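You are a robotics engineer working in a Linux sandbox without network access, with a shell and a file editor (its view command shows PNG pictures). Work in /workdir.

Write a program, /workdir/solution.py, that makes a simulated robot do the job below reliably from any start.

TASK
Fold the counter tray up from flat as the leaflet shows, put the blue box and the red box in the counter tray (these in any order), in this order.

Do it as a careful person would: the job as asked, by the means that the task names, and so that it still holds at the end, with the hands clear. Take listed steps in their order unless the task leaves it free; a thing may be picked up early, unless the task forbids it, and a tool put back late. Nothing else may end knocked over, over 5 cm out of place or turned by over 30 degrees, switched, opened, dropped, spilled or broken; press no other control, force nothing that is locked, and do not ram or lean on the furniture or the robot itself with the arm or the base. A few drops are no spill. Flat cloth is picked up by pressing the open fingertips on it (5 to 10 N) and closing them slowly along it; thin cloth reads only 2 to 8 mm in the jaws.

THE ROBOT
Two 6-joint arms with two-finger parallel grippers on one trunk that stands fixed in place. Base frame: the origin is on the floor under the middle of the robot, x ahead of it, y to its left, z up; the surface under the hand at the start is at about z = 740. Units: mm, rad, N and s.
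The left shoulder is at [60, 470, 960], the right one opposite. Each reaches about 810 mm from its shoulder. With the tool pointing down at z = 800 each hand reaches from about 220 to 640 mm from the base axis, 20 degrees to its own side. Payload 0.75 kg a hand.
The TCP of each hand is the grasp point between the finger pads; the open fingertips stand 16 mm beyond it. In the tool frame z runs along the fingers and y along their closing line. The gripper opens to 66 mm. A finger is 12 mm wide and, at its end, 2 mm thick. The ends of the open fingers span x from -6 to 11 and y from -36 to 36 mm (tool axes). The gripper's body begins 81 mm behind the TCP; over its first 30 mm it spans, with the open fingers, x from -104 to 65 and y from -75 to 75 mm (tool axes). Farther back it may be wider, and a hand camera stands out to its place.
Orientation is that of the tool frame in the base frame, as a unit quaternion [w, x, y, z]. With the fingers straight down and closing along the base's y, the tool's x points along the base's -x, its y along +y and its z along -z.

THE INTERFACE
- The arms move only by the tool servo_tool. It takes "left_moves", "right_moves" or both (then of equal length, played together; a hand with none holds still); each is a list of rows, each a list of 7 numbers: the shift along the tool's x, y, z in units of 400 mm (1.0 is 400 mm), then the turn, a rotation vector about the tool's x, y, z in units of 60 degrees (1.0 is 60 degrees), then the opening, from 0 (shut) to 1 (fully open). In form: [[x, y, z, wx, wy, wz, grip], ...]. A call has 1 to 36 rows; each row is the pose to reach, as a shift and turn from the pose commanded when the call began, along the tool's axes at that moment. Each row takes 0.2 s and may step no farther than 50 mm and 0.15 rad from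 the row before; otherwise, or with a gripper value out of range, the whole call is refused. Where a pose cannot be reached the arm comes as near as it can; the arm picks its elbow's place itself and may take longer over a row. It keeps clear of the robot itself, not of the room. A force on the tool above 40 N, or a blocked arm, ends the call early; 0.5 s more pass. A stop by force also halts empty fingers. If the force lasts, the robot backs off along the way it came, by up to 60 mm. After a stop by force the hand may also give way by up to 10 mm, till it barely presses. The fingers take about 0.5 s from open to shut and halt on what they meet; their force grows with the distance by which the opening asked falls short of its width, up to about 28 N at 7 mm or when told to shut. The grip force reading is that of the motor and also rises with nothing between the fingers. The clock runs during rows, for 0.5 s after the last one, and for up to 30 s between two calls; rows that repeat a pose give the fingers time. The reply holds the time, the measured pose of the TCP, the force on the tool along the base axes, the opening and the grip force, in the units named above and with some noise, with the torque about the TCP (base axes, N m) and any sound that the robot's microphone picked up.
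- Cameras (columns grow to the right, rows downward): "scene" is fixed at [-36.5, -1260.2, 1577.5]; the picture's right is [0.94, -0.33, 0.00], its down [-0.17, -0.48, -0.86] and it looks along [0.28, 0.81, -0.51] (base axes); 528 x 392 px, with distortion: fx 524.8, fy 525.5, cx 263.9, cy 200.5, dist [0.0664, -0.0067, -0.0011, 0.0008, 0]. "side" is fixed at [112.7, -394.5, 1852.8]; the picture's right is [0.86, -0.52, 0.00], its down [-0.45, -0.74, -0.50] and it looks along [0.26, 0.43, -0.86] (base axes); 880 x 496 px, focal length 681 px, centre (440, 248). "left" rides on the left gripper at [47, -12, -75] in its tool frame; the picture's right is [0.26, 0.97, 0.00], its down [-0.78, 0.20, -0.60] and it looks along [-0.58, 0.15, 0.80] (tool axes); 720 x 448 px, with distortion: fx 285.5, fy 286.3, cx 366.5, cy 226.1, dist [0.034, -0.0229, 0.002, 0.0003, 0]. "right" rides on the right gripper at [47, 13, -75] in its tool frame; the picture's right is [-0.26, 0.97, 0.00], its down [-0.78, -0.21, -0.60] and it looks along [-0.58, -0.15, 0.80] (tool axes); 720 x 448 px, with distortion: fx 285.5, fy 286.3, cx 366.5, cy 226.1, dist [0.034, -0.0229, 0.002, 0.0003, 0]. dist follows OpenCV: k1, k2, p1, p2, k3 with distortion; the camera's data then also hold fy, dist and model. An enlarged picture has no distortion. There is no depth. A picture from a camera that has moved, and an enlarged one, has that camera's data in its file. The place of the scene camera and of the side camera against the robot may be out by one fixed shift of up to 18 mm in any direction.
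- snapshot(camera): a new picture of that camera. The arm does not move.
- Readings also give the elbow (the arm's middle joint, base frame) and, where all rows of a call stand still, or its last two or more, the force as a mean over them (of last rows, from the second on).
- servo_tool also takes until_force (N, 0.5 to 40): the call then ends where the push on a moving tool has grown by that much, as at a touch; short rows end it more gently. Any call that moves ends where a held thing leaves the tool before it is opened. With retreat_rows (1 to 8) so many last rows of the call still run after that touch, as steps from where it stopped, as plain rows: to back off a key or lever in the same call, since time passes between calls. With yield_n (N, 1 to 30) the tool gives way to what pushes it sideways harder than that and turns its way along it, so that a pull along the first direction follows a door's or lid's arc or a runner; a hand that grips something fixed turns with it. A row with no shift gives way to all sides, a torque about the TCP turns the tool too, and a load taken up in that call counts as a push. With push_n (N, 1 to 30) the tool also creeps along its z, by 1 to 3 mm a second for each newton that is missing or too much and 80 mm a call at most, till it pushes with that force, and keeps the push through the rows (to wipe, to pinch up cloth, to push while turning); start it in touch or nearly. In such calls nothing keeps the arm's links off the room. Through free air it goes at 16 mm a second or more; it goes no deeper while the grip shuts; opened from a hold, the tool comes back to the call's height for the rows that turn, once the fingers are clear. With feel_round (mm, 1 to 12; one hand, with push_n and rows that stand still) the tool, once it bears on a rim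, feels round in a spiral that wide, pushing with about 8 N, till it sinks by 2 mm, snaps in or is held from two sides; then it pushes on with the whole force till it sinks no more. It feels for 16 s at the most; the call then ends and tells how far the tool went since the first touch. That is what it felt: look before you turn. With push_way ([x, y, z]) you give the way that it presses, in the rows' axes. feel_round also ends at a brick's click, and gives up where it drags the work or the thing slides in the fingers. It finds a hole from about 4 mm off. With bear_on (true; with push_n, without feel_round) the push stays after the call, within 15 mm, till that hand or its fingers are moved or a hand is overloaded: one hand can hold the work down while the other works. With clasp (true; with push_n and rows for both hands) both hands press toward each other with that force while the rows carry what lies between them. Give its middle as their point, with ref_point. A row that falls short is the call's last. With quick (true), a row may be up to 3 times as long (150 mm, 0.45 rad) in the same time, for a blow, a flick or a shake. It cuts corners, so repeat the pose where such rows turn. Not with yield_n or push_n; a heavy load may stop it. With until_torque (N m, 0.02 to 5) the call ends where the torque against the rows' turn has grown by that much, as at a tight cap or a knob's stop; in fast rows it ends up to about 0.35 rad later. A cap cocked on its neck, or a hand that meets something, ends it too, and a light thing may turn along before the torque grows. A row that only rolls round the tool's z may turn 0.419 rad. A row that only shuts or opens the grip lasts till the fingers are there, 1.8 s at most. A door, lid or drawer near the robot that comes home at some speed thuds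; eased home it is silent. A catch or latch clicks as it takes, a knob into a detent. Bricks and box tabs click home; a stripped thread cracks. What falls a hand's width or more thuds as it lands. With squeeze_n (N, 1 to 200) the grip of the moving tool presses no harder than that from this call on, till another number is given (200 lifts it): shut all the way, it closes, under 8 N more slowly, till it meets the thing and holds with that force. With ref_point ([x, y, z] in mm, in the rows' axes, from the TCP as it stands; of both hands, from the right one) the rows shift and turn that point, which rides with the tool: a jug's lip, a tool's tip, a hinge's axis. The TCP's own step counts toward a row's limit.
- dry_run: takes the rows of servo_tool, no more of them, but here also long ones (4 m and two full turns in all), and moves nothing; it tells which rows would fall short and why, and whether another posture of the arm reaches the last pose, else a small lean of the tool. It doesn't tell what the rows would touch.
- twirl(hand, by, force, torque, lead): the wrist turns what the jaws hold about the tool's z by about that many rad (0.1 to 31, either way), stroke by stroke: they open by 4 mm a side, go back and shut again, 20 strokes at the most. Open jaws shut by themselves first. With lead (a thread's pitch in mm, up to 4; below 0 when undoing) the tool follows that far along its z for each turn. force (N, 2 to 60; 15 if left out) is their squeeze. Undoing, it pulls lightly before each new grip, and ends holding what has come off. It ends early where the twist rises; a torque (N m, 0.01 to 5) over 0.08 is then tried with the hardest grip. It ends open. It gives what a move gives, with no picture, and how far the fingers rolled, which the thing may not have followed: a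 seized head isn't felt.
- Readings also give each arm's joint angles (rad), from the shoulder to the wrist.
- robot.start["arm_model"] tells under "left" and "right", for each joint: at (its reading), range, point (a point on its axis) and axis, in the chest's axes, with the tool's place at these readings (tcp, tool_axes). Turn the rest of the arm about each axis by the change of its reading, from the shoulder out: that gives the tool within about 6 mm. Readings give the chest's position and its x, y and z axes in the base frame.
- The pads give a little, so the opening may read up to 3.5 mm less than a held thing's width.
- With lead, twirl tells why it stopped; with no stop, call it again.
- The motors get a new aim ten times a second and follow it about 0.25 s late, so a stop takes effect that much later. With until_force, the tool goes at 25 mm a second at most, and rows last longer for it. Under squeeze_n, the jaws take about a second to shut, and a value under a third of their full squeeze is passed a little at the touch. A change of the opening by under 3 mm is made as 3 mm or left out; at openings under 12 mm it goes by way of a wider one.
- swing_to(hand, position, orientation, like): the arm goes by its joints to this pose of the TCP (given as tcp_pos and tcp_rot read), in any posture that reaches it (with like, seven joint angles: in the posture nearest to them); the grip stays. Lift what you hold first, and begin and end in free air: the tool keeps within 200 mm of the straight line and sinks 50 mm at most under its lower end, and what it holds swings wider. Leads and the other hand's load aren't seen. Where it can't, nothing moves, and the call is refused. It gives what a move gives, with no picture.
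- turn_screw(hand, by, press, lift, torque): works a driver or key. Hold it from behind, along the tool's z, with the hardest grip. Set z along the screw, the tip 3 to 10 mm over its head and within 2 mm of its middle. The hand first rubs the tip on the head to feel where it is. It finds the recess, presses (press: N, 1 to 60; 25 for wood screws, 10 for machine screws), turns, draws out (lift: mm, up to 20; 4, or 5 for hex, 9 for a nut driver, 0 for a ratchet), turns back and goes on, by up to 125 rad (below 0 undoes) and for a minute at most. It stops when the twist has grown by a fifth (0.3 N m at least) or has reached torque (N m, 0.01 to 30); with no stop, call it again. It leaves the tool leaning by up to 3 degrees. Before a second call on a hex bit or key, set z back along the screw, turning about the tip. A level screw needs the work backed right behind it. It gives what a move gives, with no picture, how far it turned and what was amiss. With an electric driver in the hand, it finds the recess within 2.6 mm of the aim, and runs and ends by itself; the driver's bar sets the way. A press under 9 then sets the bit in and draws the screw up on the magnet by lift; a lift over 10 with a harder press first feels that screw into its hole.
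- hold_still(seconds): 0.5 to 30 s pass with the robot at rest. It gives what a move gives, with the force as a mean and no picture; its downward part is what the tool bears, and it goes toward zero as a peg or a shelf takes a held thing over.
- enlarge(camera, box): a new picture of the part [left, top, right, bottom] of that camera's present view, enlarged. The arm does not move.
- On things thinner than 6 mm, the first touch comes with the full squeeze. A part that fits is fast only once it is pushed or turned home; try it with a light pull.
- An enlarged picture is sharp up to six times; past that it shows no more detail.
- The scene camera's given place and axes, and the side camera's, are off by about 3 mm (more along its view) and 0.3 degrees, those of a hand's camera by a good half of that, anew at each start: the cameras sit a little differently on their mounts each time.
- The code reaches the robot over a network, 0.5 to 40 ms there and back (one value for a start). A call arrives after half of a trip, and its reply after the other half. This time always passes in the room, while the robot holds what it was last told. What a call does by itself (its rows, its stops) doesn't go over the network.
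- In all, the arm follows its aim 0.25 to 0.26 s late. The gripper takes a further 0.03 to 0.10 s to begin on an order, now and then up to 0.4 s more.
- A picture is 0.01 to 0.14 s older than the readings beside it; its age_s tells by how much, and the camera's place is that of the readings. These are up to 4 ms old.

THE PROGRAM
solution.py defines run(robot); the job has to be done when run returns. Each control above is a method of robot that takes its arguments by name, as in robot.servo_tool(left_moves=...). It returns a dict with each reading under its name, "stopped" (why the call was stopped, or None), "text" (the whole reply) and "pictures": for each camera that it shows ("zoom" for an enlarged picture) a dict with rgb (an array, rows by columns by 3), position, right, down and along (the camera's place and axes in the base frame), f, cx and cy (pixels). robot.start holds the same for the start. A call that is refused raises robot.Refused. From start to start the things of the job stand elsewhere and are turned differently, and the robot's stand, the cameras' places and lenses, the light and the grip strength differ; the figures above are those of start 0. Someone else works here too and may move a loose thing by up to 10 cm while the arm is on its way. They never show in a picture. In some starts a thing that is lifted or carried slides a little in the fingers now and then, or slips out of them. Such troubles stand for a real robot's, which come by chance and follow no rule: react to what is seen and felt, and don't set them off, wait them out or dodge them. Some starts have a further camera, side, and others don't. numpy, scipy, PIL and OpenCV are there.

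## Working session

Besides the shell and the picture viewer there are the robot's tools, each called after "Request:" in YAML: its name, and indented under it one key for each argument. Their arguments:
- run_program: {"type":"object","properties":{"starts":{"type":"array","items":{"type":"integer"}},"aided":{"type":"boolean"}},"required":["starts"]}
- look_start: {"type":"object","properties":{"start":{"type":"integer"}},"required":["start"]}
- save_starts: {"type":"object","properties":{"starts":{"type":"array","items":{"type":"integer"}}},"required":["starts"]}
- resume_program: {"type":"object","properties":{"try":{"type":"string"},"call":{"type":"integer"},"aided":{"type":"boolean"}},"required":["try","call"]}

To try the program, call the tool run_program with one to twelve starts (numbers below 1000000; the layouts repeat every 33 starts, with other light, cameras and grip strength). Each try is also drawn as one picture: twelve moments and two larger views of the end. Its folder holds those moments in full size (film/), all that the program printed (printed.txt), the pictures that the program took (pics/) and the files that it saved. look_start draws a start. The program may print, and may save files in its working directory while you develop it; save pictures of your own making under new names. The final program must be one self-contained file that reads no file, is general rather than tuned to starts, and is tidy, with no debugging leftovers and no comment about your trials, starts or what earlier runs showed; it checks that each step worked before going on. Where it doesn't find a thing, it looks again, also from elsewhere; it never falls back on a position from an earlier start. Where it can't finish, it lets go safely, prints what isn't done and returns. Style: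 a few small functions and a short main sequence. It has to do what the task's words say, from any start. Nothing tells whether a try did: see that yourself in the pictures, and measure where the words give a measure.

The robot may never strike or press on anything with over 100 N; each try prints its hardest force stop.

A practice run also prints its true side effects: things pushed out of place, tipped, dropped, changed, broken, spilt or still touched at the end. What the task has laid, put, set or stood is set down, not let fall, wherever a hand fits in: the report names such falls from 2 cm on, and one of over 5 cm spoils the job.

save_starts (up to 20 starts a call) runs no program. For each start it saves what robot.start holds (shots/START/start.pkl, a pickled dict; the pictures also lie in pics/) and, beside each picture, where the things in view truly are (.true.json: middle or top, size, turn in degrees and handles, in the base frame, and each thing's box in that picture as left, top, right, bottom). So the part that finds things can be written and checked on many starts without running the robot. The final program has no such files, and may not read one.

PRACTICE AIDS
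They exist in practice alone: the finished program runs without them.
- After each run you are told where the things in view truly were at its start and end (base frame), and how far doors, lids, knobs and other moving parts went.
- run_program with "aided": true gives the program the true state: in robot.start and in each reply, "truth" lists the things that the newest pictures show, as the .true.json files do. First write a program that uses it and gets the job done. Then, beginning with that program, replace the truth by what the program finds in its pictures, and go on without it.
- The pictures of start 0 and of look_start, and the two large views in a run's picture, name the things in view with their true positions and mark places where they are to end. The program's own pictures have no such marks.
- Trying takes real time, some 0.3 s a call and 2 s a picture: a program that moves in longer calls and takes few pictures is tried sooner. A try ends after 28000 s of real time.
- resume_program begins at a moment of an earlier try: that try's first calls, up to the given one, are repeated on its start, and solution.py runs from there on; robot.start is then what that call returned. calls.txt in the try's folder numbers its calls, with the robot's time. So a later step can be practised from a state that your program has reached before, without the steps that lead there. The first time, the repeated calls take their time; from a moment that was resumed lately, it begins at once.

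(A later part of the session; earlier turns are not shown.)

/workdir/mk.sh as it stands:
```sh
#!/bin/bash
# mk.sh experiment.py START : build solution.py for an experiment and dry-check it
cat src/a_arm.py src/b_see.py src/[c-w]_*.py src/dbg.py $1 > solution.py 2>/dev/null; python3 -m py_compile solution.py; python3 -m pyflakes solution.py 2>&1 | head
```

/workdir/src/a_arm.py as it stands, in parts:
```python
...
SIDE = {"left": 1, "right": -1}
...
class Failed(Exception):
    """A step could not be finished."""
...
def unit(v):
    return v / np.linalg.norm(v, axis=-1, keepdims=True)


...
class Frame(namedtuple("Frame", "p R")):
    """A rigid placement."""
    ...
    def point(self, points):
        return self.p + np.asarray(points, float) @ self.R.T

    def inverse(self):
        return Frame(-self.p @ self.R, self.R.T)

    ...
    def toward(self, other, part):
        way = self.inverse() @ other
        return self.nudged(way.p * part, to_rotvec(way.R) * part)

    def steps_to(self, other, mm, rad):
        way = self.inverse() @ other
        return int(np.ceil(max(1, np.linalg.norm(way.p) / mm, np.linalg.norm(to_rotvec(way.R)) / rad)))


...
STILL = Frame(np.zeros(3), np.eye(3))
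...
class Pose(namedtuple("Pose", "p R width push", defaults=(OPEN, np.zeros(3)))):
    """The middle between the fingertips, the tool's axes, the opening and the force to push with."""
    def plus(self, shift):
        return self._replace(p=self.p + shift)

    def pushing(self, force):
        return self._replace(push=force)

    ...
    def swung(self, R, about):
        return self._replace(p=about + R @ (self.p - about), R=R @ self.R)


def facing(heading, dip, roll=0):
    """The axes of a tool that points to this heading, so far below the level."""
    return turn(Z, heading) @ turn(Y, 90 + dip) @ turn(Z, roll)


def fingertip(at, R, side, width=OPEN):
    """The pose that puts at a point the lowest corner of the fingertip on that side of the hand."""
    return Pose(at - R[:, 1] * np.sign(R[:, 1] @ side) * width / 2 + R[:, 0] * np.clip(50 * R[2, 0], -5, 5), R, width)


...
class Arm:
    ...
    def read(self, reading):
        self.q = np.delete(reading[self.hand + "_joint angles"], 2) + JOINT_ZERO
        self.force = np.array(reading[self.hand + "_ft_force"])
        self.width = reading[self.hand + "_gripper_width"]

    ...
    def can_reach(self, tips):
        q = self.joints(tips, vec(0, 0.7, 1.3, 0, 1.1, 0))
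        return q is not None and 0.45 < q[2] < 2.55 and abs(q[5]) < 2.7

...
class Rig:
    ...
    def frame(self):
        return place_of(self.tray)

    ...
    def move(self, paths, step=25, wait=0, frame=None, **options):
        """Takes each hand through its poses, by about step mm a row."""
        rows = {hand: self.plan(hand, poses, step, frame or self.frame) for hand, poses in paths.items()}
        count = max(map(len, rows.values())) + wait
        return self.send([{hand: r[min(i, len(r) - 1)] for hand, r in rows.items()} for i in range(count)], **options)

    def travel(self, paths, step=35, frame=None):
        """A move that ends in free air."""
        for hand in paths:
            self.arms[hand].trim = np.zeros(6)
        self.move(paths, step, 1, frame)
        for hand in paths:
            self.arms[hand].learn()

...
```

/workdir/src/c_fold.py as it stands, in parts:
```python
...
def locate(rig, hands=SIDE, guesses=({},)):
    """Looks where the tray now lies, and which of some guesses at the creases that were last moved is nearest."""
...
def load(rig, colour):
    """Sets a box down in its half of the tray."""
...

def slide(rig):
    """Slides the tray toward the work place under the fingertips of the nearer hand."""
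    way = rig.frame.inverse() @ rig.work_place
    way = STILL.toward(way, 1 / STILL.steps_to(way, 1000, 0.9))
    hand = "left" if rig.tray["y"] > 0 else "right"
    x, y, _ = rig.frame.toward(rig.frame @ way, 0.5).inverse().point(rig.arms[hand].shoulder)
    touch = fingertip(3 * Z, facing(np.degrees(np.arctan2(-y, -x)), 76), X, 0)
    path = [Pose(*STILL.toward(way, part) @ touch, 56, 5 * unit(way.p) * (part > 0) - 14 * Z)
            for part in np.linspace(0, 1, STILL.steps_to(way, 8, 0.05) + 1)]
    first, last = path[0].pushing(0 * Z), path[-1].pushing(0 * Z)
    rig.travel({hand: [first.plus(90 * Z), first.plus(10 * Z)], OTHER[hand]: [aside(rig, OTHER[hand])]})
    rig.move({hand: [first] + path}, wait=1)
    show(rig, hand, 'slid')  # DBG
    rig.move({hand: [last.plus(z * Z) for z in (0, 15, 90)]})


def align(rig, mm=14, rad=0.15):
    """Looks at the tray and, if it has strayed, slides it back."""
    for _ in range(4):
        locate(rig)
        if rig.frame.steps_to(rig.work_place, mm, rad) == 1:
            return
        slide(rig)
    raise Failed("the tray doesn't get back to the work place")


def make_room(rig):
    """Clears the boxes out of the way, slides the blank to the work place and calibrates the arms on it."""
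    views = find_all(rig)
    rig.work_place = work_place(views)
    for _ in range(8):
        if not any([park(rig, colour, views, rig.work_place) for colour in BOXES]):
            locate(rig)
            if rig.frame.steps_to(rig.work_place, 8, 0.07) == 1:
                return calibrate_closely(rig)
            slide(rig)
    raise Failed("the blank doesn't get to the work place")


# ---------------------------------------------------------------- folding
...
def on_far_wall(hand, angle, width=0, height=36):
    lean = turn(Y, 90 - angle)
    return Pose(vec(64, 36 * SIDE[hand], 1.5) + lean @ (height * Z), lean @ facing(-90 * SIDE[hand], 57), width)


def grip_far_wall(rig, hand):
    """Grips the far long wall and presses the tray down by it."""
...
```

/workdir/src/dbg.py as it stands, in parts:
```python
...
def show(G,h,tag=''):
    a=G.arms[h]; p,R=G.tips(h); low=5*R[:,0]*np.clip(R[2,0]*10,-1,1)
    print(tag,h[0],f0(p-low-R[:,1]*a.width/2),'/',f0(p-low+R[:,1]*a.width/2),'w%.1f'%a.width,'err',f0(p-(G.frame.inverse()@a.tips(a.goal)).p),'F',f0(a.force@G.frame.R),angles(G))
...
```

```bash
cd /workdir && cat src/b_see.py && cat src/dbg.py && cat e17.py
```

```text
# ---------------------------------------------------------------- seeing

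def tints(rgb):
    """How much redder, bluer and brighter than the green table each pixel is, whatever the light."""
    red, green, blue = np.log(np.moveaxis(rgb, -1, 0) + 8)
    red, blue = red - green, blue - green
    table = (red + blue < -0.15) & (red < 0.03) & (green > 4)
    if table.sum() < 200:
        return red + 0.12, blue + 0.14, rgb.max(-1) / 120
    return red - np.median(red[table]), blue - np.median(blue[table]), rgb.max(-1) / np.median(rgb[table][:, 1])


class View:
    """A picture without its distortion, where it was taken from, and what each pixel says for or against each thing."""

    def __init__(self, picture, arm=None):
        axes = np.column_stack([picture["right"], picture["down"], picture["along"]])
        self.arm, self.pose = arm, Frame(vec(*picture["position"]), Rotation.from_matrix(axes).as_matrix())
        if arm:
            self.q = arm.q
            self.mount = arm.tcp(arm.q).inverse() @ self.pose
            self.pose = self.pose_with(arm.errors)
        self.lens = np.array([[picture["f"], 0, picture["cx"] - 0.5],
                              [0, picture.get("fy", picture["f"]), picture["cy"] - 0.5], [0, 0, 1]])
        rgb = cv2.undistort(np.asarray(picture["rgb"], np.float32), self.lens, vec(*picture.get("dist", [0] * 5)))
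        rgb = cv2.GaussianBlur(rgb, (0, 0), 0.7)
        self.rgb = rgb  # DBG
        self.redness, blueness, brightness = tints(rgb)
        self.table = (np.hypot(self.redness, blueness) < 0.08) & (brightness > 0.35)
        self.card = np.hypot(self.redness - 0.32, (blueness + 0.18) / 1.5) < 0.1
        between = (blueness < 0.05 - 0.3 * self.redness) & (brightness > 0.35) | self.card
        pale = (brightness > 0.8) & (np.hypot(self.redness - 0.13, blueness - 0.12) < 0.1)
        ground = np.float32(self.table | self.card)
        self.evidence = {"tray": np.where(between, np.clip((self.redness - 0.16) * 10, -1, 1), np.float32(pale) / -2),
                         "red": (self.redness + blueness > 0.6) - ground,
                         "blue": (blueness - self.redness > 0.4) - ground}

    def pose_with(self, errors):
        return (self.arm.true_tcp(self.q, errors) @ self.mount).nudged(*errors[2].reshape(2, 3))

    def pixels(self, points, pose=None):
        rays = (pose or self.pose).inverse().point(points) @ self.lens.T
        return np.where(rays[..., 2:] > 10, rays[..., :2] / np.maximum(rays[..., 2:], 10), np.nan)

    def silhouette(self, solids):
        """The mask of some convex solids, each given by its corners."""
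        mask = np.zeros(self.table.shape, np.uint8)
        for pixels in np.split(self.pixels(np.concatenate(solids)), np.cumsum([len(solid) for solid in solids[:-1]], dtype=int)):
            if not np.isnan(pixels).any():
                cv2.fillConvexPoly(mask, cv2.convexHull(np.int32(pixels * 16)), 1, shift=4)
        return mask


def sample(image, pixels):
    return map_coordinates(image, np.nan_to_num([pixels[..., 1], pixels[..., 0]], nan=-1), order=int(image.dtype != bool))


# A quarter of the blank's outer edge, clockwise.
OUTLINE = [((0, 210.3), (21, 210.3)), ((23, 213.5), (44, 213.5)), ((46, 210.3), (57.7, 210.3)), ((57.7, 210.3), (61.3, 150)),
           ((70, 146.5), (103.5, 146.5)), ((103.5, 146.5), (117, 122)), ((117, 122), (119.5, 87.5)), ((121.3, 87.5), (121.3, 0))]


def outline_points():
    """Points along the blank's edge, and the outward direction at each."""
    points, normals = [], []
    for a, b in np.pad(np.array(OUTLINE), ((0, 0), (0, 0), (0, 1))):
        count = int(np.linalg.norm(b - a) / 5)
        for mirror in ((1, 1, 1), (1, -1, 1), (-1, 1, 1), (-1, -1, 1)):
            points += [(a + (b - a) * (i + 0.5) / count) * mirror for i in range(count)]
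            normals += [np.cross(Z, unit(b - a)) * mirror] * count
    return np.array(points), np.array(normals)


def card_edges(view, pixels, outward, span):
    """Where, along each outward direction, card gives way to table; and whether it does."""
    along = np.arange(-span - 4, span + 4.1, 0.5)
    lines = pixels[:, None] + outward[:, None] * along[:, None]
    red = sample(view.redness, lines)
    drop = (red[:, 6:-10] - red[:, 10:-6]) * sample(view.card, lines[:, :-16]) * sample(view.table, lines[:, 16:])
    best = np.clip(drop.argmax(1), 1, drop.shape[1] - 2)
    before, at, after = (drop[np.arange(len(best)), best + i] for i in (-1, 0, 1))
    shift = along[8:-8][best] + 0.25 * np.clip((after - before) / (2 * at - before - after + 1e-9), -2, 2)
    return pixels + outward * shift[:, None], at > 0.05


def fit_outline(view, blank):
    """The camera's pose in the flat blank's frame and the weights for misses of that pose, or None."""
    points, normals = outline_points()
    guess = blank.inverse() @ view.pose
    points[:, 2] = np.where(((guess.p - points) * normals).sum(1) > 0, 1, 3)
    x = np.zeros(6)
    for span in (40, 30, 20, 10, 6, 4, 4):
        def seen(where, x):
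            return view.pixels(where, guess.nudged(x[:3], x[3:] / 200))
        pixels = seen(points, x)
        outward = unit(seen(points + np.cross(Z, normals), x) - pixels) @ [[0, 1], [-1, 0]]
        edges, found = card_edges(view, pixels, outward, span)
        if found.sum() < 40:
            return None
        fit = least_squares(lambda x: np.r_[((seen(points, x) - edges) * outward).sum(1)[found], x * span / 200],
                            x, loss="cauchy", f_scale=span / 6)
        x = fit.x
    if np.median(np.abs(fit.fun)) > 0.5:
        return None
    covariance = 0.4 * np.linalg.inv(fit.jac.T @ fit.jac) + 0.15 * np.eye(6)
    return guess.nudged(x[:3], x[3:] / 200), np.linalg.cholesky(np.linalg.inv(covariance)).T


def calibrate(rig, views):
    """Fits the arms' errors and the flat blank's place to hand views of it, and corrects the views' poses."""
    spread = np.array([[0.012, 0.005, 0.006, 0.04, 0.04, 0.04], [5, 5, 2, 0.006, 0.006, 0], [1.5, 1.5, 3, 0.004, 0.004, 0.004]])
    sightings = [(view, *found) for view in views if (found := fit_outline(view, rig.frame))]

    def unpack(x):
        tray = {**rig.tray, **{key: rig.tray[key] + 30 * shift for key, shift in zip(("x", "y", "yaw"), x[36:])}}
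        return dict(zip(SIDE, x[:36].reshape(2, 3, 6) * spread)), tray

    def misses(x):
        errors, tray = unpack(x)
        out = [x]
        for view, pose, weight in sightings:
            miss = (place_of(tray) @ pose).inverse() @ view.pose_with(errors[view.arm.hand])
            out.append(weight @ np.r_[miss.p, to_rotvec(miss.R) * 200])
        return np.concatenate(out)

    fit = least_squares(misses, np.zeros(39), loss="soft_l1", f_scale=2, max_nfev=15)
    print('cal', ''.join(view.arm.hand[0] for view, *_ in sightings), (fit.fun[39:].reshape(-1, 6) ** 2).mean(1) ** .5)  # DBG
    if not sightings or fit.fun[39:].std() > 3:
        raise Failed("the hand cameras don't agree on where the blank lies")
    errors, rig.tray = unpack(fit.x)
    for view in views:
        view.arm.errors = errors[view.arm.hand]
        view.pose = view.pose_with(view.arm.errors)
    return [view.arm.hand for view, *_ in sightings]


def panel(frame, corners):
    """A solid piece of the card, 3 mm thick."""
    return frame.point([(x, y, z) for x, y in corners for z in (-1.5, 1.5)])


def tray_solids(tray):
    """The tray's panels, given its place and the angles of its creases."""
    floor = Frame(vec(tray["x"], tray["y"], TABLE + 1.5), turn(Z, tray["yaw"]))
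    solids = [panel(floor, product((-64, 64), (-91, 91)))]
    for out in (1, -1):
        wall = floor @ Frame(64 * out * X, turn(Y, -out * tray["wall", out]))
        solids.append(panel(wall, product((0, 57.3 * out), (-87.5, 87.5))))
        for end in (1, -1):
            ear = wall @ Frame(87.5 * end * Y, turn(X, end * tray["ear", out, end]))
            solids.append(panel(ear, EAR * (out, end)))
    for end in (1, -1):
        part, before = floor, 91
        for crease, half, length in (("outer", 65, 58), ("top", 61, 6.5), ("inner", 57.7, 54.8)):
            part, before = part @ Frame(before * end * Y, turn(X, end * tray[crease, end])), length
            solids.append(panel(part, [(x * side, y) for x, y in ((max(half, 61), 0), (half, length * end)) for side in (1, -1)]))
    return solids


EAR = np.array([(2.5, 0), (55.5, 0), (53, 34.5), (39.5, 59), (4, 59)])
CREASES = [*product(("wall", "outer", "top", "inner"), (1, -1)), *product(["ear"], (1, -1), (1, -1))]
BOX = vec(90, 52, 42)
BOXES = {"blue": 1, "red": -1}
LYING = [{"z": 0, "size": BOX[order]} for order in ([0, 1, 2], [0, 2, 1], [1, 2, 0])]


def box_solids(box):
    corners = np.array(list(product((-0.5, 0.5), (-0.5, 0.5), (0, 1)))) * box["size"]
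    return [on_table(box["x"], box["y"], box["yaw"]).point(corners + box["z"] * Z)]


def match(views, thing, guess, spread, rounds=1500):
    """The state of a thing whose silhouette best explains the views, by a random search that narrows from the given spread."""
    def score(state):
        solids = tray_solids(state) if thing == "tray" else box_solids(state)
        masks = [view.silhouette(solids) for view in views]
        return (sum(cv2.mean(view.evidence[thing], mask)[0] * cv2.countNonZero(mask) for view, mask in zip(views, masks))
                - 10 * sum(((state[key] - guess[key]) / size) ** 2 for key, size in spread.items()))

    dice, state, best = np.random.default_rng(0), guess, score(guess)
    for scale in np.geomspace(1, 0.01, rounds):
        steps = dice.normal(size=len(spread)) * (dice.random(len(spread)) < 2 / len(spread)) * scale
        trial = {**state, **{key: state[key] + step * size for (key, size), step in zip(spread.items(), steps)}}
        if steps.any() and (new := score(trial)) > best:
            state, best = trial, new
    return state


def misfit(views, thing, state):
    """The pixels in and around a thing's silhouette that speak against its state, as a share of those that speak for it."""
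    against, favour = 20.0, 1.0
    for view in views:
        mask = view.silhouette(tray_solids(state) if thing == "tray" else box_solids(state))
        inside, around = view.evidence[thing][mask > 0], view.evidence[thing][cv2.dilate(mask, np.ones((25, 25))) > mask]
        against += (inside < -0.7).sum() + (around > 0.7).sum()
        favour += (inside > 0.7).sum()
    return against / favour


GRID = np.moveaxis(np.mgrid[150:760:5, -460:660:5, TABLE:TABLE + 1], 0, -1)[:, :, 0]


def find(views, thing, shapes):
    """Searches the table for a thing that has one of these shapes."""
    height, size = (3, 90) if thing == "tray" else (25, 30)
    votes = sum(sample(view.evidence[thing] > 0.7, view.pixels(GRID + height * Z)) * 1.0 for view in views)
    x, y, _ = GRID.reshape(-1, 3)[cv2.GaussianBlur(votes, (0, 0), size / 5, borderType=cv2.BORDER_CONSTANT).argmax()]
    found = [match(views, thing, {**shape, "x": x, "y": y, "yaw": yaw}, {"x": size, "y": size, "yaw": 30}, 200)
             for shape in shapes for yaw in (-60, 0, 60)]
    best = min(found, key=lambda state: misfit(views, thing, state))
    print('find', thing, np.round([misfit(views, thing, f) for f in found], 2).tolist())  # DBG
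    if misfit(views, thing, best) > 0.6:
        raise Failed(f"the {thing if thing == 'tray' else thing + ' box'} isn't to be seen")
    return {**best, "yaw": (best["yaw"] + 90) % 180 - 90}


def bare(views, points):
    """Whether some view shows the bare table at each point."""
    return np.any([sample(view.table, view.pixels(points)) for view in views], 0)


import pickle,time
np.set_printoptions(suppress=True,linewidth=200,precision=1)
class Spy:
    """wraps robot: logs replies"""
    def __init__(s,robot): s.r=robot; s.start=robot.start; s.Refused=robot.Refused; s.last=dict(robot.start); s.log=[]; s.rig=None; s.T={}; s.take(robot.start)
    def take(s,r):
        if 'truth' in r: s.T.update({t['name'].replace('counter tray ',''):t for t in r['truth']})
    def __getattr__(s,n):
        def f(**k):
            r=getattr(s.r,n)(**k); s.last.update(r); s.take(r)
            if n=='servo_tool':
                for l in r['text'].split('\n'):
                    if l and ('reach' in l or not l.startswith(('left','right','chest','time'))): print('   >>',l[:200])
            s.log.append((n,{k:v for k,v in r.items() if k!='pictures'},{h:(tuple(a.command),a.goal,a.way,a.push,a.errors,a.lag.copy(),a.doubt.astype('f4'),a.opening,a.trim) for h,a in s.rig.arms.items()},tuple(s.rig.frame),dict(s.rig.tray),{c:dict(b) for c,b in s.rig.boxes.items()}))
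            return r
        return f
    def save(s): pickle.dump(s.log,open('log.pkl','wb'))
def spy(robot):
    s=Spy(robot); s.rig=Rig(s); return s.rig
def true_place(G):
    t=G.robot.T['counter tray']; return vec(*t['centre'][:2],t['yaw']%180-90)
def truth(G):
    T=G.robot.T; o={}
    if 'counter tray' not in T: return o
    t=T['counter tray']; flip=np.cos(np.radians(t['yaw']-90-G.tray['yaw']))<0; L,R,N,F=('left','right','front','back') if flip else ('right','left','back','front')
    o=dict(x=t['centre'][0],y=t['centre'][1],yaw=(t['yaw']-G.tray['yaw'])%180-90+G.tray['yaw'])
    for s,a in((1,F),(-1,N)):
        o['wall',s]=T.get(a+' wall',{}).get('now')
        for e,b in((1,L),(-1,R)):
            o['ear',s,e]=T.get(f'{b} {a} ear',{}).get('now')
            for k,n in(('outer','outer wall'),('top','wall top'),('inner','inner wall')): o[k,e]=T.get(b+' '+n,{}).get('now')
    return {k:v for k,v in o.items() if v is not None}
def check(G,tag):
    o=''
    if tag not in BOXES:
        for k,v in truth(G).items():
            d=G.tray[k]-v
            if isinstance(k,str): o+=' %.1f'%d
            elif abs(d)>(1.5 if k[0]=='wall' else 5): o+=' %s%+d'%(k[0][:2]+''.join('+-'[i<0] for i in k[1:]),round(d))
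    for c,b in G.boxes.items():
        t=G.robot.T.get(c+' box')
        if t and tag in(c,'found'): o+=' %s %d,%d,%d'%(c,round(b['x']-t['centre'][0]),round(b['y']-t['centre'][1]),round((b['yaw']-t['yaw']+90)%180-90))
    print('#%d'%len(G.robot.log),tag,o)
def angles(G):
    T=G.robot.T
    if 'counter tray' not in T: return ''
    t=T['counter tray']; L,R,N,F=('left','right','front','back') if t['yaw']<0 else ('right','left','back','front')
    g=lambda n:'%d'%round(T[n]['now']) if n in T else '?'
    end=lambda e:f"{g(e+' '+N+' ear')},{g(e+' '+F+' ear')}|{g(e+' outer wall')},{g(e+' wall top')},{g(e+' inner wall')}"
    return f"N{g(N+' wall')} F{g(F+' wall')} L[{end(L)}] R[{end(R)}] @{f0(G.frame.inverse().point(t['centre']))} {t['yaw']%180-90:.0f} t{t['tilt']}"
def f0(v): return ','.join('%d'%round(x) for x in v)
def f1(v): return ','.join('%.1f'%x for x in v)
def show(G,h,tag=''):
    a=G.arms[h]; p,R=G.tips(h); low=5*R[:,0]*np.clip(R[2,0]*10,-1,1)
    print(tag,h[0],f0(p-low-R[:,1]*a.width/2),'/',f0(p-low+R[:,1]*a.width/2),'w%.1f'%a.width,'err',f0(p-(G.frame.inverse()@a.tips(a.goal)).p),'F',f0(a.force@G.frame.R),angles(G))
def pic(G,cam='scene',at=(0,0,30),r=200):
    P=G.robot.start.setdefault('pictures',{})
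    if cam not in P: P[cam]=G.robot.snapshot(camera=cam)['pictures'][cam]
    c=P[cam]; d=G.frame.point(at)-c['position']; z=d@c['along']
    u,v=c['cx']+c['f']*(d@c['right'])/z,c['cy']+c['f']*(d@c['down'])/z; k=c['f']*r/z; H,W=c['rgb'].shape[:2]
    G.robot.enlarge(camera=cam,box=[int(max(0,u-k)),int(max(0,v-k*H/W)),int(min(W,u+k)),int(min(H,v+k*H/W))])
def setcal(G,c):
    for h,a in G.arms.items(): a.errors=np.array(c[h])
def run(robot):
    G=spy(robot)
    try: exp(G)
    except Failed as e: print('FAILED',str(e)[:100])
    finally: G.robot.save()
CAL31={'left': [[-0.0079, 0.0005, -0.0001, 0.0173, -0.0442, 0.0721], [-8.9122, 0.3048, -0.184, -0.0071, 0.0037, -0.0], [-2.0449, -0.2154, -0.3782, -0.0026, 0.0018, 0.0014]], 'right': [[-0.0162, -0.0006, -0.0004, 0.04, -0.0132, 0.0125], [-4.355, -0.4958, -0.8002, 0.0078, 0.0036, 0.0], [-0.2267, 0.3077, 3.1589, 0.0016, -0.0022, -0.0013]]}
def home(G,hands=SIDE): G.travel({h:[Pose(vec(-20,SIDE[h]*230,150),facing(-SIDE[h]*60,80))] for h in hands})
def warm(G):
    for x,y,z in((20,200,190),(-40,250,120),(10,190,130),(-20,230,150)): G.travel({h:[Pose(vec(x,s*y,z),facing(-s*(60+x),80-x/4))] for h,s in SIDE.items()})
def restore(G):
    import base64
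    st,fr,G.tray,G.boxes=pickle.loads(base64.b64decode(STATE))
    for h,a in G.arms.items():
        a.command=Frame(*st[h][0])
        for k,v in zip('goal way push errors lag doubt opening trim'.split(),st[h][1:]): setattr(a,k,np.array(v,float))
        a.doubt=(a.doubt+a.doubt.T)/2
TRIES=2
def exp(G):
    for k,st in STEPS.items():
        if not attempt(G,*st): print('NOT DONE',k); return
    print('DONE',angles(G))
```

```bash
cd /workdir; grep -n "def slide" -A28 c_fold_v3.py
```

```text
154:def slide(rig, goal):
155-    """Slides the blank toward a goal under the fingertips: of both hands or, without turning it, of the one that reaches."""
156-    way = rig.frame.inverse() @ goal
157-    way = STILL.toward(way, 1 / STILL.steps_to(way, 1000, 0.9))
158-    middle = {hand: fingertip(3 * Z, facing(-65 * side, 68), X, 0) for hand, side in SIDE.items()}
159-    touch = {hand: middle[hand].plus(100 * side * Y).swung(STILL.toward(way, -0.5).R, 0 * Z) for hand, side in SIDE.items()}
160-    touch = {hand: pose.swung(rig.frame.R.T, 0 * Z) for hand, pose in touch.items()}
161-    hands = [hand for hand in SIDE if rig.arms[hand].can_reach(rig.frame @ touch[hand])]
162-    if len(hands) < 2:
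163-        touch, way = {hand: middle[hand].swung(rig.frame.R.T, 0 * Z) for hand in hands}, Frame(0.7 * way.p, np.eye(3))
164-    paths = {}
165-    for hand, pose in touch.items():
166-        drag = 4 * unit(way.point(pose.p) - pose.p)
167-        paths[hand] = [Pose(*STILL.toward(way, part) @ pose, 0, drag * (part > 0) - 9 * Z)
168-                       for part in np.linspace(0, 1, STILL.steps_to(way, 8, 0.05) + 1)]
169-    rig.travel({hand: [pose.plus(90 * Z), pose.plus(10 * Z)] for hand, pose in touch.items()})
170-    rig.move({hand: [touch[hand]] + path for hand, path in paths.items()}, wait=1)
171-    for hand in paths: show(rig, hand, 'slid')  # DBG
172-    rig.move({hand: [path[-1].pushing(0 * Z).plus(z * Z) for z in (0, 15, 90)] for hand, path in paths.items()})
173-
174-
175-def make_room(rig):
176-    """Clears the boxes out of the way, slides the blank to the work place and calibrates the arms on it."""
177-    views = find_all(rig)
178-    goal = work_place(views)
179-    for _ in range(8):
180-        if not any([park(rig, colour, views, goal) for colour in BOXES]):
181-            locate(rig)
182-            if rig.frame.steps_to(goal, 8, 0.06) == 1:
```

```bash
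cd /workdir && cat > lay.py <<'E'
import json,glob
for s in range(33):
    T={}
    for f in glob.glob(f'shots/{s}/pics/*.true.json'):
        d=json.load(open(f)); d=d if isinstance(d,list) else d.get('things',d)
        for t in d: T[t['name']]=t
    t=T['counter tray']
    o='%2d tray %3d,%4d,%3d'%(s,t['centre'][0],t['centre'][1],t['yaw']%180-90)
    for n in T:
        if n in('blue box','red box') or 'leaf' in n: o+=' | %s %3d,%4d'%(n[:1],*T[n]['centre'][:2])
    print(o)
E
python3 lay.py; ls shots/0/pics; python3 -c "
import json;d=json.load(open('shots/15/pics/000_scene.true.json'));print(str(d)[:1500])"
```

```text
 0 tray 455,  -5,-16 | b 411, 343 | r 543,-225
 1 tray 350, 149, 59 | b 322, 463 | r 533,-144
 2 tray 469, 240, 19 | b 346, 512 | r 437,-149
 3 tray 556, 286, -6 | b 371, 305 | r 478,   9
 4 tray 444,  81,-38 | b 380, 409 | r 491,-256
 5 tray 362, 149,  0 | b 452, 384 | r 370,-232
 6 tray 449,  15, 18 | b 433, 398 | r 557,-317
 7 tray 396,  39, 41 | b 349, 474 | r 315,-180
 8 tray 462, 147, -7 | b 542, 441 | r 352,-191
 9 tray 406, 126,-29 | b 345, 405 | r 391,-178
10 tray 391, 109, 47 | b 294, 371 | r 415,-224
11 tray 474,  38,-32 | b 344, 326 | r 455,-217
12 tray 418,  82,-46 | b 425, 295 | r 369,-266
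13 tray 451,   4, 13 | b 276, 392 | r 354,-208
14 tray 480, 129, -7 | b 433, 442 | r 540,-268
15 tray 395,   1,-65 | b 288, 273 | r 391,-230
16 tray 422, 142,-10 | b 613, 374 | r 383,-259
17 tray 329, 140, -7 | b 258, 401 | r 280,-125
18 tray 468, 145,-72 | b 398, 352 | r 487,-161
19 tray 516, 163,-24 | b 518, 437 | r 401,-163
20 tray 416, 170, 22 | b 398, 446 | r 381,-185
21 tray 482,  87,-18 | b 341, 361 | r 344,-196
22 tray 406, 130, 73 | b 348, 454 | r 592,-130
23 tray 436,  80,-22 | b 372, 388 | r 326,-189
24 tray 381, 103,-18 | b 322, 428 | r 443,-190
25 tray 387, 105,-41 | b 412, 459 | r 521,-196
26 tray 444,  53,-26 | b 419, 303 | r 320,-213
27 tray 349, 169,  5 | b 537, 489 | r 437,-156
28 tray 339,  25,-29 | b 403, 298 | r 488,-201
29 tray 397, 146, 66 | b 581, 460 | r 394,-184
30 tray 435,  84,-33 | b 396, 333 | r 506,-260
31 tray 393,  17, -5 | b 496, 421 | r 563,-255
32 tray 421, 127,-24 | b 322, 435 | r 542,-147
000_left.json
000_left.png
000_left.true.json
000_right.json
000_right.png
000_right.true.json
000_scene.json
000_scene.png
000_scene.true.json
000_side.json
000_side.png
000_side.true.json
{'time_s': 0.0, 'things': [{'name': 'counter tray', 'centre': [395.0, 1.0, 741.0], 'size': [181.0, 128.0, 3.0], 'yaw': 25.0, 'tilt': 0, 'foot_top_z': [740.0, 743.0], 'box': [181, 203, 306, 289]}, {'name': 'blue box', 'centre': [288.0, 273.0, 761.0], 'size': [90.0, 52.0, 42.0], 'yaw': -26.0, 'tilt': 0, 'foot_top_z': [740.0, 782.0], 'box': [115, 153, 168, 185]}, {'name': 'counter tray inside', 'top': [394.0, 4.0, 743.0], 'size': [137.0, 101.0], 'yaw': 25.0}, {'name': 'red box', 'centre': [391.0, -230.0, 761.0], 'size': [90.0, 52.0, 42.0], 'yaw': 1.0, 'tilt': 0, 'foot_top_z': [740.0, 782.0], 'box': [270, 298, 346, 367]}, {'name': 'counter tray left front ear', 'centre':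 [330.0, -132.0, 741.0], 'handles': [[307.0, -138.0, 741.0]], 'moves': 'turns', 'axis': [-0.43, 0.9, 0.0], 'pivot': [357.0, -122.0, 741.0], 'now': 0.0, 'shut_open': [90.0, 0.0], 'box': [216, 288, 266, 324]}, {'name': 'counter tray back wall', 'centre': [356.0, 85.0, 741.0], 'moves': 'turns', 'axis': [0.9, 0.43, 0.0], 'pivot': [368.0, 58.0, 741.0], 'now': 0.0, 'shut_open': [90.0, 0.0], 'box': [159, 192, 249, 252]}, {'name': 'counter tray left outer wall', 'centre': [287.0, -51.0, 741.0], 'moves': 'turns', 'axis': [-0.43, 0.9, 0.0], 'pivot': [313.0, -38.0, 741.0], 'now': 0.0, 'shut_open': [90.0, 0.0], 'box': [153, 253, 238, 312]}, {'name': 'counter tray left wall top', 'centre': [258.0, -65.0, 741.0], 'moves': 'turns', 'axis': [-0.43, 0.9, 0.0], 'pivot': [261.0, -63.0, 741.0], 'now': 0.0, 'shut_open': [90.0, 0.0], '
```

```bash
cd /workdir && cat runs/048_start15/printed.txt | head -70
```

```text
find tray [0.13, 0.14, 0.14]
cal lrlrlr [0.5 0.4 0.5 0.5 0.3 0.3]
find blue [0.01, 0.01, 0.01]
find red [0.1, 0.1, 0.1]
#10 found  -2.9 3.3 0.1 blue -3,3,0 red -3,5,0
box m0.004
#12 blue  blue -4,1,0
grip 12.0 l -275,-4,23 / -308,35,24 w51.3 err -2,-1,-2 F 2,2,8 N0 F0 L[0,0|0,0,0] R[0,0|0,0,0] @4,1,1 -65 t0
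park blue [340. 450. 740.] 152.8
[ WARN:0@17.920] global loadsave.cpp:1063 imwrite_ Unsupported depth image for selected encoder is fallbacked to CV_8U.
carried l -273,-3,42 / -305,37,42 w51.3 err 1,0,-1 F 0,0,-9 N0 F0 L[0,0|0,0,0] R[0,0|0,0,0] @4,1,1 -65 t0
carried l -402,129,43 / -447,154,42 w51.3 err 1,-1,0 F -3,-5,1 N0 F0 L[0,0|0,0,0] R[0,0|0,0,0] @4,1,1 -65 t0
down l -403,127,24 / -448,152,24 w51.3 err 0,-2,-1 F 1,0,9 N0 F0 L[0,0|0,0,0] R[0,0|0,0,0] @4,1,1 -65 t0
box m0.005
#22 blue  blue -5,2,0
box m0.004
#24 red  red -4,5,0
grip 12.8 r 229,-113,24 / 182,-92,23 w51.6 err 0,-1,-2 F 0,1,6 N0 F0 L[0,0|0,0,0] R[0,0|0,0,0] @4,1,1 -65 t0
park red [ 545. -250.  740.] 125.132996
carried r 228,-111,43 / 181,-90,43 w51.6 err -1,1,0 F 0,1,-10 N0 F0 L[0,0|0,0,0] R[0,0|0,0,0] @4,1,1 -65 t0
carried r 321,31,45 / 270,32,45 w51.6 err 0,1,2 F 0,-11,-2 N0 F0 L[0,0|0,0,0] R[0,0|0,0,0] @4,1,1 -65 t0
down r 320,30,23 / 268,31,23 w51.6 err -1,0,-2 F -1,-5,4 N0 F0 L[0,0|0,0,0] R[0,0|0,0,0] @4,1,1 -65 t0
box m0.004
#35 red  red -4,6,0
#38 m0.004  -3.1 2.7 -0.1
slid l 1,-26,2 / -24,24,3 w55.7 err -7,0,-1 F -10,0,13 N0 F0 L[0,0|0,0,0] R[0,0|0,0,0] @7,2,1 -64 t0
#44 m0.004  -3.1 2.3 -0.3
slid r 10,14,2 / -30,-25,3 w55.7 err -3,-4,-1 F 10,-14,20 N0 F0 L[0,0|0,0,0] R[0,0|0,0,0] @-5,6,1 -62 t0
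#50 m0.005  -3.2 2.4 -0.8
slid l 5,-31,3 / -18,19,3 w54.5 err -4,-2,0 F -14,2,14 N0 F0 L[0,0|0,0,0] R[0,0|0,0,0] @4,2,1 -62 t0
#56 m0.006  -3.5 2.7 -0.7
slid l 4,-31,2 / -19,19,2 w55.4 err -5,-3,-1 F -2,2,12 N0 F0 L[0,0|0,0,0] R[0,0|0,0,0] @4,2,1 -62 t0
#62 m0.005  -3.3 2.4 -0.5
slid l 3,-30,2 / -20,21,3 w55.4 err -5,-1,-1 F -13,1,11 N0 F0 L[0,0|0,0,0] R[0,0|0,0,0] @5,1,1 -62 t0
#68 m0.004  -2.7 2.8 -0.5
slid l 1,-30,2 / -21,21,3 w55.4 err -6,-1,-1 F -8,2,12 N0 F0 L[0,0|0,0,0] R[0,0|0,0,0] @4,1,1 -62 t0
#74 m0.005  -2.8 2.8 -0.5
slid l 1,-28,3 / -21,23,3 w55.7 err -6,0,0 F -6,2,8 N0 F0 L[0,0|0,0,0] R[0,0|0,0,0] @4,1,1 -62 t0
the blank doesn't get to the work place
find tray [0.02, 0.02, 0.02]
cal lrlrlr [0.3 0.5 0.3 0.4 0.2 0.3]
find blue [0.02, 0.02, 0.01]
find red [0.1, 0.1, 0.1]
#88 found  -4.8 4.0 0.0 blue -4,1,1 red -5,4,-1
#91 m0.005  -5.1 3.2 -0.2
slid l 4,-19,3 / -18,32,4 w55.7 err -5,5,0 F -16,-3,19 N0 F0 L[0,0|0,0,0] R[0,0|0,0,0] @12,6,1 -60 t0
#97 m0.004  -4.4 2.8 -0.5
slid r 13,14,2 / -31,-22,2 w57.1 err -2,-3,-1 F 10,-16,19 N0 F0 L[0,0|0,0,0] R[0,0|0,0,0] @-1,5,1 -59 t0
#103 m0.005  -4.6 2.6 -0.1
slid l 0,-29,3 / -19,23,3 w55.4 err -6,-1,0 F -11,2,11 N0 F0 L[0,0|0,0,0] R[0,0|0,0,0] @5,2,1 -59 t0
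#109 m0.005  -4.5 3.5 0.0
slid l -1,-29,3 / -20,23,3 w55.4 err -7,0,0 F -6,1,13 N0 F0 L[0,0|0,0,0] R[0,0|0,0,0] @5,2,1 -58 t0
#115 m0.003  -4.5 3.3 -0.8
slid l -1,-27,3 / -19,25,3 w55.4 err -6,1,0 F 2,2,15 N0 F0 L[0,0|0,0,0] R[0,0|0,0,0] @5,2,1 -58 t0
#121 m0.004  -4.0 3.8 -0.7
slid l -2,-29,3 / -20,24,3 w55.7 err -7,0,0 F -2,2,12 N0 F0 L[0,0|0,0,0] R[0,0|0,0,0] @5,1,1 -58 t0
#127 m0.004  -4.3 3.2 -0.7
slid l -1,-27,3 / -19,25,3 w55.4 err -6,1,0 F 2,3,13 N0 F0 L[0,0|0,0,0] R[0,0|0,0,0] @5,2,1 -58 t0
#133 m0.004  -4.4 3.3 -0.7
slid l -3,-27,3 / -21,25,4 w55.4 err -7,1,0 F -3,3,13 N0 F0 L[0,0|0,0,0] R[0,0|0,0,0] @5,2,1 -58 t0
the blank doesn't get to the work place
NOT DONE lay out the blank
```

```bash
cd /workdir && python3 - <<'E'
s=open('src/c_fold.py').read()
a=s.index('def slide(rig):'); b=s.index('def make_room(rig):')
new='''def slide(rig):
    """Slides the blank toward the work place under the fingertips: of both hands or, without turning it, of the one that reaches."""
    way = rig.frame.inverse() @ rig.work_place
    way = STILL.toward(way, 1 / STILL.steps_to(way, 1000, 0.9))
    middle = {hand: fingertip(3 * Z, facing(-65 * side - rig.tray["yaw"], 68), X, 0) for hand, side in SIDE.items()}
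    touch = {hand: middle[hand].plus(100 * side * Y @ rig.frame.R).swung(STILL.toward(way, -0.5).R, 0 * Z) for hand, side in SIDE.items()}
    hands = [hand for hand in SIDE if rig.arms[hand].can_reach(rig.frame @ touch[hand])]
    if len(hands) < 2:
        touch, way = {hand: middle[hand] for hand in hands}, Frame(0.7 * way.p, np.eye(3))
    paths = {}
    for hand, pose in touch.items():
        drag = 4 * unit(way.point(pose.p) - pose.p)
        paths[hand] = [Pose(*STILL.toward(way, part) @ pose, 0, drag * (part > 0) - 9 * Z)
                       for part in np.linspace(0, 1, STILL.steps_to(way, 8, 0.05) + 1)]
    rig.travel({hand: [pose.plus(90 * Z), pose.plus(10 * Z)] for hand, pose in touch.items()})
    rig.move({hand: [touch[hand]] + path for hand, path in paths.items()}, wait=1)
    for hand in paths: show(rig, hand, 'slid')  # DBG
    rig.move({hand: [path[-1].pushing(0 * Z).plus(z * Z) for z in (0, 15, 90)] for hand, path in paths.items()})


def drag(rig):
    """Takes the tray to the work place by its far long wall."""
    hand, angle = "left" if rig.tray["y"] > 0 else "right", rig.tray["wall", 1]
    grip_far_wall(rig, hand)
    rig.move({hand: [on_far_wall(hand, angle).pushing(3 * Z)]}, 8)
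    rig.move({hand: [on_far_wall(hand, angle, *row) for row in ((0, 36), (20, 36), (20, 36), (20, 106))]}, 8, frame=rig.work_place)


def align(rig, mm=14, rad=0.15):
    """Looks at the tray and, if it has strayed, brings it back."""
    for _ in range(4):
        locate(rig)
        if rig.frame.steps_to(rig.work_place, mm, rad) == 1:
            return
        (drag if rig.tray["wall", 1] > 60 else slide)(rig)
    raise Failed("the tray doesn't get back to the work place")


'''
open('src/c_fold.py','w').write(s[:a]+new+s[b:])
E
./mk.sh e17.py
```

```text
python3.13: No module named pyflakes
```

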